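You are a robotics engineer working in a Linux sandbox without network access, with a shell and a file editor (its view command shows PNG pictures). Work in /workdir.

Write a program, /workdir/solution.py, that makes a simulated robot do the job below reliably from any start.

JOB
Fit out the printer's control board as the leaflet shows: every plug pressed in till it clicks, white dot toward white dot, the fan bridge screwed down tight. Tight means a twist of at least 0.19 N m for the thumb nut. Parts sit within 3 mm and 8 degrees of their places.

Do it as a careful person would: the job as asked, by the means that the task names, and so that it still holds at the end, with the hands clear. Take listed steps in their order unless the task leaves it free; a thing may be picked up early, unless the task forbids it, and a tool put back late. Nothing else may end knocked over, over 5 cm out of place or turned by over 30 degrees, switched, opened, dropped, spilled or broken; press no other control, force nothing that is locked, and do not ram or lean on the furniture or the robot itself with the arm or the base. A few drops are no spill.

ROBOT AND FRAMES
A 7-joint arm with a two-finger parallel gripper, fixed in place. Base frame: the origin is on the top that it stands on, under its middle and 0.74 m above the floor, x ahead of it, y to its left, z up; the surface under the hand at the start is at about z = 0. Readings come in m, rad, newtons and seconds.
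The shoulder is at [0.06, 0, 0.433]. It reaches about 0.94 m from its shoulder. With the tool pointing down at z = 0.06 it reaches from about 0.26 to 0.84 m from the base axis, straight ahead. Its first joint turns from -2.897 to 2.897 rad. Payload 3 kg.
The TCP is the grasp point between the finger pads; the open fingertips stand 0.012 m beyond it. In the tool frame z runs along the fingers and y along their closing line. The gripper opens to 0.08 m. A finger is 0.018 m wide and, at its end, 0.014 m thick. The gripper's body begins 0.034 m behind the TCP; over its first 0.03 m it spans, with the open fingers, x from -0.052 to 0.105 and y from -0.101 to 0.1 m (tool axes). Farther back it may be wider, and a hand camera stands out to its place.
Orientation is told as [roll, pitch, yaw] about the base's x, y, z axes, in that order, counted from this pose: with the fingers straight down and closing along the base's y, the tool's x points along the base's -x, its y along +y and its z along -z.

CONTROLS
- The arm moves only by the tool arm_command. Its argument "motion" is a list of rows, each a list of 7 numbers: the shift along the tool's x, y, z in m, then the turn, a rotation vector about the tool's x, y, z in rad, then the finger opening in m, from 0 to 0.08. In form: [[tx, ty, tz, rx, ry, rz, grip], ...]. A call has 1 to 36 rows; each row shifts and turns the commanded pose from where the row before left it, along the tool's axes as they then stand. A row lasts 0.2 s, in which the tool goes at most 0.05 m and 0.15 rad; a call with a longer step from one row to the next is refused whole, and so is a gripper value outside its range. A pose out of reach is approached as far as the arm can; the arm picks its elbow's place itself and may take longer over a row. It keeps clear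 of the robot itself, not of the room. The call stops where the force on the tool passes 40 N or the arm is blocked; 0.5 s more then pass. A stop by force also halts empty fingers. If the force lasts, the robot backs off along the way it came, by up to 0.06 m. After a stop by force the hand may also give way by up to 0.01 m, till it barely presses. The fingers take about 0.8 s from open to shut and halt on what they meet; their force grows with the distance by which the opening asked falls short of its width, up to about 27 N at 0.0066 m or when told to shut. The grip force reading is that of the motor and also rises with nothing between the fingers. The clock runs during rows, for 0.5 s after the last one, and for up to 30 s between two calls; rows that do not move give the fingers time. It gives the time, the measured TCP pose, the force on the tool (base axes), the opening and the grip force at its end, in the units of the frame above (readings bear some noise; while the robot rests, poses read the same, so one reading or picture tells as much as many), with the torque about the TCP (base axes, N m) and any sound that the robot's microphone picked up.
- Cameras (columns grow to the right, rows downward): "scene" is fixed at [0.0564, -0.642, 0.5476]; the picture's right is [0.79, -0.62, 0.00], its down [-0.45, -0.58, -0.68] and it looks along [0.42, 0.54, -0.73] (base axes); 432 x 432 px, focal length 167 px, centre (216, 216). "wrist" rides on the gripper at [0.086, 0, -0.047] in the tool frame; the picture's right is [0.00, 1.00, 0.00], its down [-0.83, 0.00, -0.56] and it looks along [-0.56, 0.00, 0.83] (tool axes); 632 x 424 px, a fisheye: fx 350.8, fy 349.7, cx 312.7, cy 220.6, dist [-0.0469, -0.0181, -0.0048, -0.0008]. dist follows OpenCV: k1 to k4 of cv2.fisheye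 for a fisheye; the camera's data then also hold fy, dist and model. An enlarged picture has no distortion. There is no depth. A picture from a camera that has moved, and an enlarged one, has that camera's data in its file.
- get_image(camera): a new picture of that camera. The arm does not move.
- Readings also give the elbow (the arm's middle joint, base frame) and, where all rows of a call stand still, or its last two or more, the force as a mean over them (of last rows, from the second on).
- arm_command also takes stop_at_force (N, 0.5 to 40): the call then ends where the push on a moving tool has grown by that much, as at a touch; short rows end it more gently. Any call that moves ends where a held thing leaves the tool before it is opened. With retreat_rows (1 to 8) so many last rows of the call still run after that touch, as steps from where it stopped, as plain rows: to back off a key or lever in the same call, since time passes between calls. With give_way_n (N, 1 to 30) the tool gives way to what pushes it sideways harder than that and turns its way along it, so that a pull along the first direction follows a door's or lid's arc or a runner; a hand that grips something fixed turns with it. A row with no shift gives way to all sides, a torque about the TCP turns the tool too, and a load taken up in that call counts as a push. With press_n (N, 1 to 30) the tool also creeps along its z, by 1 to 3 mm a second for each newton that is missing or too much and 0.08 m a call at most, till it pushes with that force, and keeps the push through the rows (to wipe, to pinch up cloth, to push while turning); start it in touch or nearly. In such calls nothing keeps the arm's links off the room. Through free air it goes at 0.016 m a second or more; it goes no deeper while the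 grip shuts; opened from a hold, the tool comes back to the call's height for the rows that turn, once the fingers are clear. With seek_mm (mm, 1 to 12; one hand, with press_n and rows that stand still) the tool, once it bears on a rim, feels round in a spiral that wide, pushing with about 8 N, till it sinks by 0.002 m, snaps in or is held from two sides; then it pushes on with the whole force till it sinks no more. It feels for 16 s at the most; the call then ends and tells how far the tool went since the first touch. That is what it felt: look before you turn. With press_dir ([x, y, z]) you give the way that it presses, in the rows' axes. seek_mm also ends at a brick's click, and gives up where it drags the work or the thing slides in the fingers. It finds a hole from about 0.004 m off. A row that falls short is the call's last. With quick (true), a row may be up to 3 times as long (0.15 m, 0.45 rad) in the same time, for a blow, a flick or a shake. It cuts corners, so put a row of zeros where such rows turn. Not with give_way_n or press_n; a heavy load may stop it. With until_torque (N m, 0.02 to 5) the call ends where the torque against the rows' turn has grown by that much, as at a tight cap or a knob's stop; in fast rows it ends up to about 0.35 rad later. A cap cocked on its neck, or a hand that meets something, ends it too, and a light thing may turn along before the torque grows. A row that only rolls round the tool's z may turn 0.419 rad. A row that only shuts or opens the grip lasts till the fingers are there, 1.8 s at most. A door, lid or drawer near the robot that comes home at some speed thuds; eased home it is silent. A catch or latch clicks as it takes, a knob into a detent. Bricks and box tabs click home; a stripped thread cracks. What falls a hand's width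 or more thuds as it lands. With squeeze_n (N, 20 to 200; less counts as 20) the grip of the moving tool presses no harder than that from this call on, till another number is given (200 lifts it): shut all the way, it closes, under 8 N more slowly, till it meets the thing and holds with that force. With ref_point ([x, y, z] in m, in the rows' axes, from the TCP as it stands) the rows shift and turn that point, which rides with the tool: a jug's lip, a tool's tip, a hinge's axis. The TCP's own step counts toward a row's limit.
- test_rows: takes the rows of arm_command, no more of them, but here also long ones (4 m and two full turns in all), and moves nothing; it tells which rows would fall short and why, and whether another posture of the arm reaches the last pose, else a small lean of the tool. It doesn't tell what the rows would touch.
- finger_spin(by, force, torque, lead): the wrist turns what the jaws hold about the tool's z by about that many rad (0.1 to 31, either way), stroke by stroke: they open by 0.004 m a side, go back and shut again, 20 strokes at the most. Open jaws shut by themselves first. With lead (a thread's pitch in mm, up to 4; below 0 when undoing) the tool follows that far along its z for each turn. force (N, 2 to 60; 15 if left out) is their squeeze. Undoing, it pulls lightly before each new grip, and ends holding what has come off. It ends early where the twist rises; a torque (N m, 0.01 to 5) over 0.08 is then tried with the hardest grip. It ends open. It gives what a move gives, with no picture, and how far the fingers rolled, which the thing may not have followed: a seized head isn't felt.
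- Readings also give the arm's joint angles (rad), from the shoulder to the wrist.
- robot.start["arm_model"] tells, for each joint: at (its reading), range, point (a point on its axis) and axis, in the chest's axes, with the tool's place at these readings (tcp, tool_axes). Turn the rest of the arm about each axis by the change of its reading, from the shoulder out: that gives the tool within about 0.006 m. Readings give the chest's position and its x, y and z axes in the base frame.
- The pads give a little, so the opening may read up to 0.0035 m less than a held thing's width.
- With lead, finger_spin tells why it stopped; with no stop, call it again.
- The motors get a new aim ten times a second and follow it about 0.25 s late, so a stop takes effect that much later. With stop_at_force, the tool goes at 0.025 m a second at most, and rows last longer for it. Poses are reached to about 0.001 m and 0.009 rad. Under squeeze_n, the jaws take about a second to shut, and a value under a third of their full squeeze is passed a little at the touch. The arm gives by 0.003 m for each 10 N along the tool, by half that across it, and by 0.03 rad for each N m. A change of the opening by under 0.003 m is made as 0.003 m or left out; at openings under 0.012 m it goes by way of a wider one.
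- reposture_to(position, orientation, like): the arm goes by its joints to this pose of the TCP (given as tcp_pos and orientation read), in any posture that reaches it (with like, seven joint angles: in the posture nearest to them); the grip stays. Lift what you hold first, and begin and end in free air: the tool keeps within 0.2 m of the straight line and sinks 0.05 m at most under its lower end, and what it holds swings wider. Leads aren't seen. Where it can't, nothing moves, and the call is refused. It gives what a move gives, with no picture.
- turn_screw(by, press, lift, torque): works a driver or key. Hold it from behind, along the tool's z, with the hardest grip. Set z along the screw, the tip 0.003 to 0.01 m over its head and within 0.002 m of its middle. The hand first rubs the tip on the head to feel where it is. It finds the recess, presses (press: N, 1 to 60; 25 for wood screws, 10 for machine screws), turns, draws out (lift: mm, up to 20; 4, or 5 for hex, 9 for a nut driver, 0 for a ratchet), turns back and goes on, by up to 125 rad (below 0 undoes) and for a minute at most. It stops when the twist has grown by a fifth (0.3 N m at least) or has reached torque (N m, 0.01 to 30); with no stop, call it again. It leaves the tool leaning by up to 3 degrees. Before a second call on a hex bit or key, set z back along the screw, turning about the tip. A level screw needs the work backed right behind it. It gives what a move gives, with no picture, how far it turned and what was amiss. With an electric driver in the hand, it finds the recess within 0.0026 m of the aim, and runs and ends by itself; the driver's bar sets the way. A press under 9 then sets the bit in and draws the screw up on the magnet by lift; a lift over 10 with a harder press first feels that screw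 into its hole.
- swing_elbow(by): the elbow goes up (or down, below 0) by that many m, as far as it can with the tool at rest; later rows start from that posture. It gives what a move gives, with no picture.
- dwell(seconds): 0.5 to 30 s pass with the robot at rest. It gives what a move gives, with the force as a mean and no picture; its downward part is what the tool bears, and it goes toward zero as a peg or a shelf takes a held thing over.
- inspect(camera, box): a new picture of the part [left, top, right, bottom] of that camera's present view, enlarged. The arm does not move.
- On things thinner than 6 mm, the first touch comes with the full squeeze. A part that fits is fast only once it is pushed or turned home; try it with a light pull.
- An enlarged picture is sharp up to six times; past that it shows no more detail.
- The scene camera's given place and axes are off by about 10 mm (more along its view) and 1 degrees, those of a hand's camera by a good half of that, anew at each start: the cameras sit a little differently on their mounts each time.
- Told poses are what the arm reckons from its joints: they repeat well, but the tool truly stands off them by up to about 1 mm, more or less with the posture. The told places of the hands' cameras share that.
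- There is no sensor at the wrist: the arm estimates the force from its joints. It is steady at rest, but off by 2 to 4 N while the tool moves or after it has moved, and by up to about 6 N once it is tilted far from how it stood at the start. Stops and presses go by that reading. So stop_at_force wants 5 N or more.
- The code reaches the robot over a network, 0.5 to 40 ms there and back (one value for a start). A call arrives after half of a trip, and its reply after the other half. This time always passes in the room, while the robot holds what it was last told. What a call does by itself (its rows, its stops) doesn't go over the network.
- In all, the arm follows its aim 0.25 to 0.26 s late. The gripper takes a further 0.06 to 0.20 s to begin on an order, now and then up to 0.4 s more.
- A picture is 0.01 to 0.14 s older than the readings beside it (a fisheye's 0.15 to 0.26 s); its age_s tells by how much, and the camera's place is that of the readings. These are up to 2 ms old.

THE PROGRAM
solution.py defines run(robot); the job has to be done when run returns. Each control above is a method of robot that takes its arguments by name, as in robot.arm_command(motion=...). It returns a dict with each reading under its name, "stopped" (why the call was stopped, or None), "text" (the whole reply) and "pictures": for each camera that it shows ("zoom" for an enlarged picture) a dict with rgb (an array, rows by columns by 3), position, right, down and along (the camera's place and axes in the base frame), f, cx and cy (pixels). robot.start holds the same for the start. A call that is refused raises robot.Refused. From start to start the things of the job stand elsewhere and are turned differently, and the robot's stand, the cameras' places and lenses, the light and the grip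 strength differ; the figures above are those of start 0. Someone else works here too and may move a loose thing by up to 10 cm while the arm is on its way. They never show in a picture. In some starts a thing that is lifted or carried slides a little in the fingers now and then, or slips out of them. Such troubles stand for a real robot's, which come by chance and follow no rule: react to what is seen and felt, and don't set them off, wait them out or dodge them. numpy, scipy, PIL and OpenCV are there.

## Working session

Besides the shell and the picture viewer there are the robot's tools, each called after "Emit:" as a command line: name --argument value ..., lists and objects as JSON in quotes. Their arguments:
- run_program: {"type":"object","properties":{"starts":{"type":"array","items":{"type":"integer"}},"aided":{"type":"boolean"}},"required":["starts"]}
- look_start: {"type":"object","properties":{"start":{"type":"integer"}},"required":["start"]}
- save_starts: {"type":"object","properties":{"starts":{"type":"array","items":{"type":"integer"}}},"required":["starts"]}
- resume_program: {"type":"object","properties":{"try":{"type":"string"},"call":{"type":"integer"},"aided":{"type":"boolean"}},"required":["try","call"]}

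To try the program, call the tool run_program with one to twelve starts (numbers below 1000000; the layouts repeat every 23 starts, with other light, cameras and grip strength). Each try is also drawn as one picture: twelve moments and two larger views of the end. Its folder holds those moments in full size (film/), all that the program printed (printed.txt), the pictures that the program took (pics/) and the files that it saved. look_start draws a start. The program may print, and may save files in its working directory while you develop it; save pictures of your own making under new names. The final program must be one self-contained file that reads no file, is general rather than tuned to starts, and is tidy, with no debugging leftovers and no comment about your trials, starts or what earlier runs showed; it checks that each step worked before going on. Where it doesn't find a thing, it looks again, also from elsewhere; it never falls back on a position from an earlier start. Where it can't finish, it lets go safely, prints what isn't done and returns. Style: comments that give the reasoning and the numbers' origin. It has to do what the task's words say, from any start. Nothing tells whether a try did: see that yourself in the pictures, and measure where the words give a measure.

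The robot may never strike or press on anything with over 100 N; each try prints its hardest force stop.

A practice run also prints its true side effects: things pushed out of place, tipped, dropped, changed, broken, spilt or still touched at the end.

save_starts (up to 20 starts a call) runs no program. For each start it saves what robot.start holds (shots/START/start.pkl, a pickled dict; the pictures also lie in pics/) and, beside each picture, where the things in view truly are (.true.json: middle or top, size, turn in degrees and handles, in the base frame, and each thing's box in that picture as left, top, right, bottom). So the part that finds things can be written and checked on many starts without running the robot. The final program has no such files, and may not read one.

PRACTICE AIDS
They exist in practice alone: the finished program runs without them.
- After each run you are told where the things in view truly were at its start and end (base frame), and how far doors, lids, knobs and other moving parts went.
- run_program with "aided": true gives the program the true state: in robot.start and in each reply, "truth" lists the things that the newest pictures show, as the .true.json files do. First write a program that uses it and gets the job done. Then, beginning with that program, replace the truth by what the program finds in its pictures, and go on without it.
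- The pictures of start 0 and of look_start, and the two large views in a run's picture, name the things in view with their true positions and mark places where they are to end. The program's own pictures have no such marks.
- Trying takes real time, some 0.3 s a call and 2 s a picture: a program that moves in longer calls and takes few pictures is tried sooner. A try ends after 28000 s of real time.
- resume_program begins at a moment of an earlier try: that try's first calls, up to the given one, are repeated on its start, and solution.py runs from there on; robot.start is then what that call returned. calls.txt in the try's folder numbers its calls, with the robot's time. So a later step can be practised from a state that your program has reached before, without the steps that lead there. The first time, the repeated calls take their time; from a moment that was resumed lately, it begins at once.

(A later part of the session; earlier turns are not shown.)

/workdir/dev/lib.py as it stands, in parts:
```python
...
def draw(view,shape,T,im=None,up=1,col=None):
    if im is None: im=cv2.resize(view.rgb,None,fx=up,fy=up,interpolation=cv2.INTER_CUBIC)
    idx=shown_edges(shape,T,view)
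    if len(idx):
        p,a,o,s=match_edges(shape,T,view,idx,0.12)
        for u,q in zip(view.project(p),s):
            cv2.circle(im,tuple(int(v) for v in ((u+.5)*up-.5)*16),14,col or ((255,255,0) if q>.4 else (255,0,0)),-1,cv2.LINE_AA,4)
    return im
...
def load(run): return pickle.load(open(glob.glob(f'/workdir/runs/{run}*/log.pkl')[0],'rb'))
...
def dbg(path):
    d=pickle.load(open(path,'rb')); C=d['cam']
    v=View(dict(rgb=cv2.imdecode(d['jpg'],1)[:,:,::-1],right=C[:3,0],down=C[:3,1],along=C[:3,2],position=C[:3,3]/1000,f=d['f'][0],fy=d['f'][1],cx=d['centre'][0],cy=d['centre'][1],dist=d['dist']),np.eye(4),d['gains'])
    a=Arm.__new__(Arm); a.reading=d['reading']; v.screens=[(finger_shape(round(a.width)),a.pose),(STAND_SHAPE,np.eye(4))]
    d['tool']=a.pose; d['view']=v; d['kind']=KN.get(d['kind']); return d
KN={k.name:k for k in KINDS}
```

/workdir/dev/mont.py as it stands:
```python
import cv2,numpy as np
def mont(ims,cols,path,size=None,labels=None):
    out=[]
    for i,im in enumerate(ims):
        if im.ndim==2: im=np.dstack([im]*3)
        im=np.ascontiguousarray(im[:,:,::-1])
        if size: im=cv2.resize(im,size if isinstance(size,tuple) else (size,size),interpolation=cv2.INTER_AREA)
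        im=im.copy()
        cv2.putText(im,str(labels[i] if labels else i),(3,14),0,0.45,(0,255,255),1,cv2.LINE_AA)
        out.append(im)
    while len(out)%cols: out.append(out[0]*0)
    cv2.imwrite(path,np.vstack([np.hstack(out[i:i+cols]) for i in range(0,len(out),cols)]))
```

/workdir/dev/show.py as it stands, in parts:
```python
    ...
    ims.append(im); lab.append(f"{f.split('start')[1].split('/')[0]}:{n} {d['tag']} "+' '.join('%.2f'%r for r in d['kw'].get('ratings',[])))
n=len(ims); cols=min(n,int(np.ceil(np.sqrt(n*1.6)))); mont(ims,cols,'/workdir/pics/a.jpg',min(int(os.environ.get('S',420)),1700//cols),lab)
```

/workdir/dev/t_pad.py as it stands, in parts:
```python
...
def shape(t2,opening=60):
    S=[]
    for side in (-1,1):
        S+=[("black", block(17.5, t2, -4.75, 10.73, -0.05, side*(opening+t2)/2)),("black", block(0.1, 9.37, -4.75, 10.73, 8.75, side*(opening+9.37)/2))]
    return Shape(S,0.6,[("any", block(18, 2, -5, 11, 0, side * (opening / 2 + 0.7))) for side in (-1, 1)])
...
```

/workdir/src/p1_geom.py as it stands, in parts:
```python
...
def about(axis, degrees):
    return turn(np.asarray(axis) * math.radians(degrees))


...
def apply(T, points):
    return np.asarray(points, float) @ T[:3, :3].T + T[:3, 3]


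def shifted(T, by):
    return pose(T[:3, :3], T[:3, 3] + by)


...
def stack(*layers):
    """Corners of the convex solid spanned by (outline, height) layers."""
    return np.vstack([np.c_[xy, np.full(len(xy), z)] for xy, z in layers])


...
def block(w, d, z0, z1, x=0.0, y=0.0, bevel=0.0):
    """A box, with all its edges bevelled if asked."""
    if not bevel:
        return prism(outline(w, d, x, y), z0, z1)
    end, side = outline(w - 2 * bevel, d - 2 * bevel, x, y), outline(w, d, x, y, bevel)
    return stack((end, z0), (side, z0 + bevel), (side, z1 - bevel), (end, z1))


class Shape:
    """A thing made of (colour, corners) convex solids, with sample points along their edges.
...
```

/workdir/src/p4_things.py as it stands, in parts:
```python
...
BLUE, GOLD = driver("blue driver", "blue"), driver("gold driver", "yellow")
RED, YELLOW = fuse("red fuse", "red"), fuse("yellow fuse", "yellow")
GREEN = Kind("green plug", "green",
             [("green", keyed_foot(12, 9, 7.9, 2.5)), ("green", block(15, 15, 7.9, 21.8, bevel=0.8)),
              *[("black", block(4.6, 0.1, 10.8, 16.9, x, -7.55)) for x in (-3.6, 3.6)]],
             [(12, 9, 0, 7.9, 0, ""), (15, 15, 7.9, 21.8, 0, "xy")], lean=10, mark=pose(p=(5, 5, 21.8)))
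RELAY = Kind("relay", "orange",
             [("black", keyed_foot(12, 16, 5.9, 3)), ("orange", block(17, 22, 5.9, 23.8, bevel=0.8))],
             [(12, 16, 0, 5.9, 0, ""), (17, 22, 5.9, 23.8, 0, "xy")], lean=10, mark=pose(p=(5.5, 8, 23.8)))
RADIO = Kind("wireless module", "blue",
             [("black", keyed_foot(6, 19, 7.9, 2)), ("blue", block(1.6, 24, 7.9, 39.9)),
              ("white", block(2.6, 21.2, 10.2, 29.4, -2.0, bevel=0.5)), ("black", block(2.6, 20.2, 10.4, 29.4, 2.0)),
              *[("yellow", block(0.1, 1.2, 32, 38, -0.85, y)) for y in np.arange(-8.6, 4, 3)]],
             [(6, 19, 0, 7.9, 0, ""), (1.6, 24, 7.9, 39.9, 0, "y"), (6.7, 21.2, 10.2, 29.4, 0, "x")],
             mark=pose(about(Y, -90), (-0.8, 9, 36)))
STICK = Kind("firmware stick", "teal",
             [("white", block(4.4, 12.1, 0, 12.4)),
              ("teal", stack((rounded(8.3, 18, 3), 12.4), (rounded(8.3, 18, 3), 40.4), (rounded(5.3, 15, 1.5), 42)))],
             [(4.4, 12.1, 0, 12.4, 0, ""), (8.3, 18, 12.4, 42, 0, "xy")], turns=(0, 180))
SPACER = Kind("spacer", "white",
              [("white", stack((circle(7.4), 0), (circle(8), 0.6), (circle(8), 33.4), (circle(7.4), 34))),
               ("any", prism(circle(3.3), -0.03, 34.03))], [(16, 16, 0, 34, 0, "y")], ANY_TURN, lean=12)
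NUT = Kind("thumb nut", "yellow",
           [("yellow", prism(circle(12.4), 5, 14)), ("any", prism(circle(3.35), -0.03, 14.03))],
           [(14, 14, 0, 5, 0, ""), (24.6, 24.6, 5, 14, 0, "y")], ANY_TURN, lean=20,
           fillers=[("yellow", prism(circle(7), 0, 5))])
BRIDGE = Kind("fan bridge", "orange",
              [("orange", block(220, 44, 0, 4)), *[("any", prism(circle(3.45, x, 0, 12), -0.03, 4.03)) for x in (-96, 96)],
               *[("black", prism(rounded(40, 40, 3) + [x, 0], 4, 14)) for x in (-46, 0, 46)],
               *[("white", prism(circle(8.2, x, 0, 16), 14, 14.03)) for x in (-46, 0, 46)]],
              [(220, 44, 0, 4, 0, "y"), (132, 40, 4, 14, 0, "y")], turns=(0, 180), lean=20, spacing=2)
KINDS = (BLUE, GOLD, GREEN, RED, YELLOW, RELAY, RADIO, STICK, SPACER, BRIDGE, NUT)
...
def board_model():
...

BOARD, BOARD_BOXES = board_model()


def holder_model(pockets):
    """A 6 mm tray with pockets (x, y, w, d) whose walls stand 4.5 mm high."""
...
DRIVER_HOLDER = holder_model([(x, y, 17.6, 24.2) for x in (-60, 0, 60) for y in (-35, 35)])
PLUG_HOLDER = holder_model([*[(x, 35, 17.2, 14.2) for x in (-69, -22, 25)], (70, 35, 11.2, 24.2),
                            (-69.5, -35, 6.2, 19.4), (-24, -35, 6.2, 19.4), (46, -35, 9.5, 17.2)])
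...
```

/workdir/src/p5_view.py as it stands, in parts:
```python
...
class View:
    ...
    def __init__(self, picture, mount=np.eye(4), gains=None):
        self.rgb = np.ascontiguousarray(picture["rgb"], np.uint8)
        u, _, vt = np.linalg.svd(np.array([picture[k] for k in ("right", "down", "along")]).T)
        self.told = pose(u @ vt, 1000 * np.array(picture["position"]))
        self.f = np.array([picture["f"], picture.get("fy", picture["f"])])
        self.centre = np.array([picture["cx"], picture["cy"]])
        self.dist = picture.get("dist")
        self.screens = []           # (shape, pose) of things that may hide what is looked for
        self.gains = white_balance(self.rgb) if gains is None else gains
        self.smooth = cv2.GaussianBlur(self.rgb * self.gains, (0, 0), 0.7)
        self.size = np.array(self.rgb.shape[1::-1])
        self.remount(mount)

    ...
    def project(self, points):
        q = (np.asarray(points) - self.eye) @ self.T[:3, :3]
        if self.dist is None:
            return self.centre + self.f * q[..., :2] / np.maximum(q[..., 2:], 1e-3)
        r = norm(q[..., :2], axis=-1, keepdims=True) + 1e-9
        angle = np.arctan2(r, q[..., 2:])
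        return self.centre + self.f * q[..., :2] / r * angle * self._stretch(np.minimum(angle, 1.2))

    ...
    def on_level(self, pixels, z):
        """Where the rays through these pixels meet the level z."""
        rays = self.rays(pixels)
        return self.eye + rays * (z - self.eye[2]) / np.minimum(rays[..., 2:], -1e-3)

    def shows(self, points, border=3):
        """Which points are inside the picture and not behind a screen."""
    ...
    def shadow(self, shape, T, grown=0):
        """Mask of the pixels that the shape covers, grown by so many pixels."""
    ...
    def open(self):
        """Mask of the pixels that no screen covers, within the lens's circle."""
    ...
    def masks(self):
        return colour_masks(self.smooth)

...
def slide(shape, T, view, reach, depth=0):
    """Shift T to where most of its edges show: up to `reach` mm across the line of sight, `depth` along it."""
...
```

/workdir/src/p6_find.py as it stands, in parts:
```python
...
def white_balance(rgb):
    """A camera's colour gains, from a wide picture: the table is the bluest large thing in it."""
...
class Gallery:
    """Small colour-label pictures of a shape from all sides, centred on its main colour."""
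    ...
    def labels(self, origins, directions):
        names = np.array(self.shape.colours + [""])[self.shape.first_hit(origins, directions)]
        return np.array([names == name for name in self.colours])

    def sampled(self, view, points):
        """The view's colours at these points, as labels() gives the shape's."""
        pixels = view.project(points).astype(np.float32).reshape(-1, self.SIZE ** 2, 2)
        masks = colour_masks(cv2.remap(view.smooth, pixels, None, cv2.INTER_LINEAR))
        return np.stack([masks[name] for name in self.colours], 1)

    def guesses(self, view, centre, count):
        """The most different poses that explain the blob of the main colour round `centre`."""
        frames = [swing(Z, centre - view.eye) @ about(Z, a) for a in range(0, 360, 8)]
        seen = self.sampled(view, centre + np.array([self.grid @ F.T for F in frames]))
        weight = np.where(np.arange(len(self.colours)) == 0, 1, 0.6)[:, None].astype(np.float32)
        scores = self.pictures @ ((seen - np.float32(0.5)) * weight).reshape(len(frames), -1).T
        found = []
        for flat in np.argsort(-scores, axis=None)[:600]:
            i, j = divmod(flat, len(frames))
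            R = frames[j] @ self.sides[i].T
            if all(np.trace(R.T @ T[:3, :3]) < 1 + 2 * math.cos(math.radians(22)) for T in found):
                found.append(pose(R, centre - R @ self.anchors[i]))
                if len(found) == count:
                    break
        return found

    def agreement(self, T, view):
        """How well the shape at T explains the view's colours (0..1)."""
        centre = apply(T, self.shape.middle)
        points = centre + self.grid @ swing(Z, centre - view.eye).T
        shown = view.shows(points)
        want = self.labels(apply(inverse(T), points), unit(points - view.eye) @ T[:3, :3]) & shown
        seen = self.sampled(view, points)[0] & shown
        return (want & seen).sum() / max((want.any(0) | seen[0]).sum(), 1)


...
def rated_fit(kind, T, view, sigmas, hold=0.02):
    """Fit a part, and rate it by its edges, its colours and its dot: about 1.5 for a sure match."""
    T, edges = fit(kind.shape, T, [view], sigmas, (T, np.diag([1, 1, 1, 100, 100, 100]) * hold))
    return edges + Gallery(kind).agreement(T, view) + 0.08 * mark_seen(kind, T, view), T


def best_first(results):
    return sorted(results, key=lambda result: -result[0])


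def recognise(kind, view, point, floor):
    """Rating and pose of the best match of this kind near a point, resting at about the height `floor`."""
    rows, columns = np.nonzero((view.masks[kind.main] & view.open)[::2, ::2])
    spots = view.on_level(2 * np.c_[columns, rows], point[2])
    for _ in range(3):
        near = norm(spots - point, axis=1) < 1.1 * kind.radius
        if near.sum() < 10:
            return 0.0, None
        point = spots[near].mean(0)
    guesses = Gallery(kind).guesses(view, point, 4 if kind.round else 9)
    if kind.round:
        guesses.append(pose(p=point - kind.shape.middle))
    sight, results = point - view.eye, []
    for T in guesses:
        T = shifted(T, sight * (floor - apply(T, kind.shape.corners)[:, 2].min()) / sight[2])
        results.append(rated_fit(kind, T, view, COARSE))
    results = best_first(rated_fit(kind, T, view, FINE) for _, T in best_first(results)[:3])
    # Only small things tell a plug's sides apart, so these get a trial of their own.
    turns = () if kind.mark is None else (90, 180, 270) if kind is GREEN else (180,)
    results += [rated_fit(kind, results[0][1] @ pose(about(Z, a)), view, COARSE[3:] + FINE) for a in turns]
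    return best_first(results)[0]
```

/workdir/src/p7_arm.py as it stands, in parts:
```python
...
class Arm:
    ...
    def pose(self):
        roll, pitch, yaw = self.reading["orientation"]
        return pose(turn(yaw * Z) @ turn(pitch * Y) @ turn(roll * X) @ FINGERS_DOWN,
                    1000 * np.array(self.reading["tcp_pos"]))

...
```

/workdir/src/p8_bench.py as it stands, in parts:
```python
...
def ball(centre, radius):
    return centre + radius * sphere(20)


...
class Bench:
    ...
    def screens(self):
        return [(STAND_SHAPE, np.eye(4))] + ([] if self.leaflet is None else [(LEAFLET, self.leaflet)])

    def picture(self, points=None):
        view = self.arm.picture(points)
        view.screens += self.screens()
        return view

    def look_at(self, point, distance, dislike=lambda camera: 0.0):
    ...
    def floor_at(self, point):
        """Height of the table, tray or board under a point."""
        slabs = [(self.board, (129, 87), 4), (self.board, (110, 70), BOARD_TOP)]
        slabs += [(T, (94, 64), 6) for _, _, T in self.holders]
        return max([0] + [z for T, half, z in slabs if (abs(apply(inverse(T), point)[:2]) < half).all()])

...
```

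```bash
cd /workdir/dev && tail -8 ../src/p4_things.py && cat > t_rec.py <<'EOF'
from lib import *
from multiprocessing import Pool
TN={'blue motor driver':BLUE,'gold motor driver':GOLD,'green terminal plug':GREEN,'red fuse':RED,'yellow fuse':YELLOW,'orange relay':RELAY,'wireless module':RADIO,'teal firmware stick':STICK,'white spacer':SPACER,'thumb nut':NUT,'thumb nut?':NUT,'fan bridge':BRIDGE}
def bench_of(r):
    board,mount,leaflet,holders,truth,joints=pickle.load(open(r+'/b.pkl','rb'))
    b=Bench.__new__(Bench); b.board=board; b.leaflet=leaflet; b.holders=[(*H,T) for H,T in zip((DRIVER_HOLDER,PLUG_HOLDER),holders)]; b.parts=[]; b.truth=truth; b.q=joints
    return b
RUNS=sorted(glob.glob('/workdir/runs/01[23]_start*'),key=lambda r:int(r.split('start')[1]))
def one(r):
    b=bench_of(r); out=[]
    for f in sorted(glob.glob(r+'/dbg/*.pkl')):
        d=dbg(f)
        if d['tag']!='zoom' or d['kw']['name'] not in TN: continue
        k=TN[d['kw']['name']]; v=d['view']; p=d['kw']['point']; t=time.time()
        res={q.name:recognise(q,v,p,b.floor_at(p)) for q in KINDS if q.main==k.main and q is not BRIDGE}
        out.append((f,d['kw']['name'],k.name,p,res,time.time()-t))
    return out
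if __name__=='__main__':
    with Pool(2) as P: R=sum(P.map(one,RUNS,1),[])
    pickle.dump(R,open('rec_all.pkl','wb'))
EOF
time python t_rec.py && cat > t_rec2.py <<'EOF'
from lib import *
R=pickle.load(open('rec_all.pkl','rb'))
for k in KINDS:
    L=[r for r in R if r[2]==k.name]
    if not L: continue
    own=np.array([r[4][k.name][0] for r in L]); oth=np.array([max([v[0] for n,v in r[4].items() if n!=k.name]+[0]) for r in L])
    err=np.array([apply(r[4][k.name][1],k.shape.middle)-r[3] if r[4][k.name][1] is not None else [99]*3 for r in L])
    print(k.name,len(L),'own',np.percentile(own,[0,10,50,90]),'other',np.percentile(oth,[50,90,100]),'lost',(oth>own).sum(),'err',np.percentile(norm(err,axis=1),[50,90,100]),'mean z',np.median(err[:,2]).round(1),'t',np.mean([r[5] for r in L]).round(2))
    print('    ',[r[0].split('start')[1].replace('/dbg/0',':')[:-4] for r,o,t in zip(L,own,oth) if o<1.15 or t>o])
EOF
python t_rec2.py
```

```text
    return Shape(solids, spacing=50)


def pad_shape(opening):
    """The black finger pads, which show wider on the camera's side; a filler covers their grooved faces."""
    return Shape([("black", block(w, d, -4.75, 10.73, x, side * (opening + d) / 2))
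                  for w, d, x in ((17.5, 8.35, -0.05), (0.1, 9.37, 8.75)) for side in (-1, 1)], 0.6,
                 [("any", block(18, 2, -5, 11, 0, side * (opening / 2 + 0.7))) for side in (-1, 1)])
blue driver 81 own [1.18 1.31 1.44 1.53] other [0.59 0.71 0.83] lost 0 err [2.79 5.2  9.84] mean z 2.0 t 0.32
     []
gold driver 22 own [1.35 1.4  1.45 1.51] other [1.12 1.23 1.34] lost 0 err [ 2.89  5.77 11.37] mean z 2.1 t 0.39
     []
green plug 70 own [0.64 1.35 1.53 1.62] other [0. 0. 0.] lost 0 err [ 3.14  5.46 11.11] mean z 2.1 t 0.17
     ['9:27', '19:23']
red fuse 23 own [1.34 1.52 1.64 1.73] other [0. 0. 0.] lost 0 err [2.07 3.43 3.89] mean z -0.3 t 0.14
     []
yellow fuse 25 own [1.39 1.44 1.58 1.72] other [1.01 1.07 1.09] lost 0 err [1.77 3.33 8.85] mean z -0.4 t 0.29
     []
relay 21 own [1.25 1.42 1.52 1.59] other [0. 0. 0.] lost 0 err [3.11 4.87 7.43] mean z 0.1 t 0.17
     []
wireless module 23 own [0.72 0.81 1.35 1.49] other [0.42 0.52 0.62] lost 0 err [2.8  5.75 7.23] mean z -1.2 t 0.3
     ['0:30', '3:29', '12:30', '16:30', '18:27', '19:25', '21:31', '22:29']
firmware stick 23 own [1.06 1.08 1.13 1.49] other [0. 0. 0.] lost 0 err [6.51 7.14 7.73] mean z -3.6 t 0.14
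     ['2:28', '5:27', '8:30', '9:31', '10:29', '12:31', '14:30', '15:27', '16:31', '17:31', '18:28', '20:29', '22:30']
spacer 44 own [0.5  1.4  1.61 1.68] other [0. 0. 0.] lost 0 err [ 2.07  3.18 14.04] mean z 1.0 t 0.11
     ['17:23', '22:14', '22:22']
thumb nut 52 own [0.24 1.12 1.31 1.38] other [0.65 0.73 1.58] lost 6 err [ 3.03  7.28 12.19] mean z -0.4 t 0.29
     ['0:22', '3:32', '13:22', '15:28', '21:22', '22:20', '22:31']
real	0m48.816s
user	1m31.095s
sys	0m2.922s
```

```bash
cd /workdir/dev && cat > t_rec3.py <<'EOF'
from lib import *
R=pickle.load(open('rec_all.pkl','rb')); ims=[];lab=[]
for r in R:
    key=r[0].split('start')[1].replace('/dbg/0',':')[:-4]
    if key in sys.argv[1:]:
        d=dbg(r[0]); v=d['view']; k=KN[r[2]]; s,T=r[4][k.name]; im=v.rgb.copy()
        if T is not None: draw(v,k.shape,T,im)
        u=v.project(ball(r[3],30)); h=int(np.ptp(u,axis=0).max()); ims.append(cv2.getRectSubPix(im,(h,h),tuple(u.mean(0)))); lab.append(f'{key} {k.name[:8]} {s:.2f}')
mont(ims,6,'/workdir/pics/a.jpg',260,lab)
EOF
python t_rec3.py 9:27 19:23 0:30 3:29 12:30 2:28 5:27 17:23 22:14 22:22 0:22 3:32 13:22 15:28 21:22 22:20 22:31
```

```text
(no output)
```

View /workdir/pics/a.jpg

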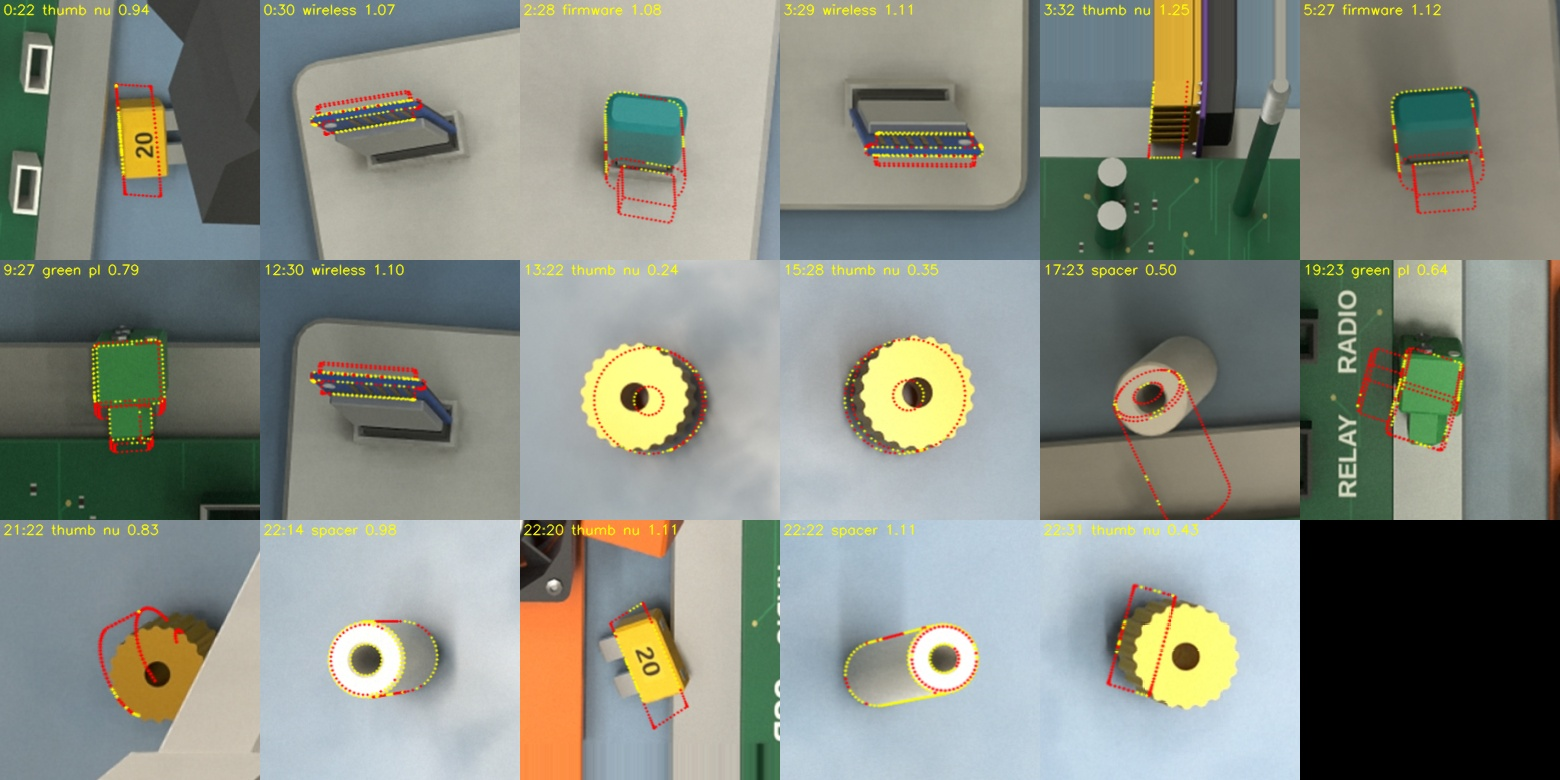

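```bash
cd /workdir/dev && cat > ed.py <<'EOF'
def ed(name,*pairs):
    import glob
    p=glob.glob(f'/workdir/src/{name}*.py')[0]; s=open(p).read()
    for a,b in zip(pairs[::2],pairs[1::2]):
        if isinstance(a,tuple):
            i=s.index(a[0]); j=s.index(a[1],i) if a[1] else len(s); s=s[:i]+b+s[j:]
        else:
            assert s.count(a)==1,(s.count(a),a); s=s.replace(a,b)
    open(p,'w').write(s)
EOF
python - <<'EOF'
from ed import ed
ed('p5','''        self.gains = white_balance(self.rgb) if gains is None else gains
        self.smooth = cv2.GaussianBlur(self.rgb * self.gains, (0, 0), 0.7)
''','''        self.backdrop = {}          # for a colour, the mask of where the bench itself has it
        self.gains = white_balance(self.rgb) if gains is None else gains
        burnt = cv2.inRange(self.rgb, (0, 0, 0), (244, 244, 244))[..., None] == 0     # gains would tint these
        self.smooth = cv2.GaussianBlur(np.where(burnt, self.rgb, self.rgb * self.gains), (0, 0), 0.7)
''')
ed('p6',('    def sampled(','    def guesses'),'''    def sampled(self, view, points):
        """The view's colours at these points, like labels(); a half where it may be the bench that shows."""
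        column, row = np.clip(view.project(points).round(), 0, view.size - 1).astype(int).reshape(-1, self.SIZE ** 2, 2).T
        seen = np.stack([view.masks[name][row, column].T for name in self.colours], 1).astype(np.float32)
        if self.colours[0] in view.backdrop:
            seen[:, 0] *= 1 - 0.5 * view.backdrop[self.colours[0]][row, column].T
        return seen

''','''        seen = self.sampled(view, points)[0] & shown
        return (want & seen).sum() / max((want.any(0) | seen[0]).sum(), 1)
''','''        seen = self.sampled(view, points)[0] * shown
        return (want * seen).sum() / max((want.any(0) | (seen[0] == 1)).sum(), 1)
''',('def recognise',None),'''def right_way_round(kind, rating, T, view):
    """Only small things tell a plug's sides apart, so its other turns get a trial of their own."""
    turns = () if kind.mark is None else (90, 180, 270) if kind is GREEN else (180,)
    return best_first([(rating, T)] + [rated_fit(kind, T @ pose(about(Z, a)), view, COARSE[1:] + FINE) for a in turns])[0]


def grounded(kind, T, eye, floor):
    """T moved along the line of sight till the part rests at the height `floor`."""
    sight = apply(T, kind.shape.middle) - eye
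    return shifted(T, sight * (floor - apply(T, kind.shape.corners)[:, 2].min()) / sight[2])


def recognise(kind, view, point, floor):
    """Rating and pose of the best match of this kind near a point, resting at about the height `floor`."""
    mask = view.masks[kind.main] & view.open & ~view.backdrop.get(kind.main, np.False_)
    rows, columns = np.nonzero(mask[::2, ::2])
    spots = view.on_level(2 * np.c_[columns, rows], point[2])
    for _ in range(3):
        near = norm(spots - point, axis=1) < 1.1 * kind.radius
        if near.sum() < 10:
            return 0.0, None
        point = spots[near].mean(0)
    guesses = [grounded(kind, T, view.eye, floor) for T in Gallery(kind).guesses(view, point, 4 if kind.round else 9)]
    if kind.round:
        guesses.append(slide(kind.shape, grounded(kind, pose(p=point - kind.shape.middle), view.eye, floor), view, 10))
    results = best_first(rated_fit(kind, T, view, COARSE) for T in guesses)
    results = best_first(rated_fit(kind, T, view, FINE) for _, T in results[:3])
    return right_way_round(kind, *results[0], view)
''')
ed('p8','''        view.screens += self.screens()
        return view
''','''        return self.annotated(view) if self.leaflet is not None else view

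    def annotated(self, view):
        """Tell a view what hides parts, and where the bench has a part's colour."""
        view.screens += self.screens()
        pcb, white = view.shadow(PCB, self.board, 2), view.shadow(PLATE, self.board, 2)
        for shape, _, T in self.holders:
            white |= view.shadow(shape, T, 2)
        green = view.smooth[..., 1]
        if pcb.any():       # the green plugs are brighter than the circuit board, but not than their sockets
            view.backdrop["green"] = pcb & (green < 1.4 * np.median(green[pcb])) | view.shadow(TERMINALS, self.board, 2)
        view.backdrop["white"] = white
        return view
''')
ed('p4','''BOARD, BOARD_BOXES = board_model()
''','''BOARD, BOARD_BOXES = board_model()
PCB, PLATE = Shape([("pcb", block(220, 140, -1.6, 0))], 50), Shape([("white", block(258, 174, -9.8, -5.8))], 50)
TERMINALS = Shape([("green", block(w + 5, d + 5, 0, h, x, y)) for kind, x, y, w, d, h in SOCKETS if kind is GREEN], 50)
''')
EOF
sed -i "s/k=TN\[d\['kw'\]\['name'\]\]; v=d\['view'\];/k=TN[d['kw']['name']]; v=b.annotated(d['view']);/" t_rec.py; python t_rec.py; python t_rec2.py
```

```text
blue driver 81 own [1.18 1.31 1.45 1.53] other [0.6  0.71 0.84] lost 0 err [ 2.87  5.53 10.  ] mean z 2.1 t 0.33
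     []
gold driver 22 own [1.36 1.42 1.46 1.51] other [1.11 1.23 1.35] lost 0 err [3.32 5.34 7.55] mean z 2.4 t 0.39
     []
green plug 70 own [1.17 1.39 1.54 1.62] other [0. 0. 0.] lost 0 err [3.23 4.63 7.23] mean z 2.1 t 0.18
     []
red fuse 23 own [1.51 1.55 1.63 1.73] other [0. 0. 0.] lost 0 err [2.02 3.45 4.35] mean z -0.3 t 0.14
     []
yellow fuse 25 own [1.37 1.43 1.6  1.72] other [1.   1.07 1.15] lost 0 err [1.97 3.48 5.08] mean z -0.4 t 0.31
     []
relay 21 own [1.13 1.39 1.53 1.58] other [0. 0. 0.] lost 0 err [2.7  4.76 6.55] mean z -0.1 t 0.17
     ['22:28']
wireless module 23 own [0.75 0.86 1.39 1.51] other [0.42 0.55 0.62] lost 0 err [2.79 5.73 6.66] mean z -0.9 t 0.31
     ['0:30', '2:27', '3:29', '12:30', '16:30', '18:27', '19:25', '22:29']
firmware stick 23 own [1.06 1.09 1.13 1.19] other [0. 0. 0.] lost 0 err [6.52 7.38 7.81] mean z -2.3 t 0.14
     ['1:29', '5:27', '6:30', '8:30', '9:31', '10:29', '12:31', '14:30', '15:27', '16:31', '17:31', '18:28', '20:29', '22:30']
spacer 44 own [1.32 1.5  1.62 1.68] other [0. 0. 0.] lost 0 err [2.02 2.96 4.51] mean z 1.0 t 0.12
     []
thumb nut 52 own [1.   1.22 1.31 1.39] other [0.66 0.7  1.56] lost 3 err [ 3.04  7.46 12.35] mean z -0.0 t 0.3
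     ['0:22', '3:32', '16:32', '22:20']
```

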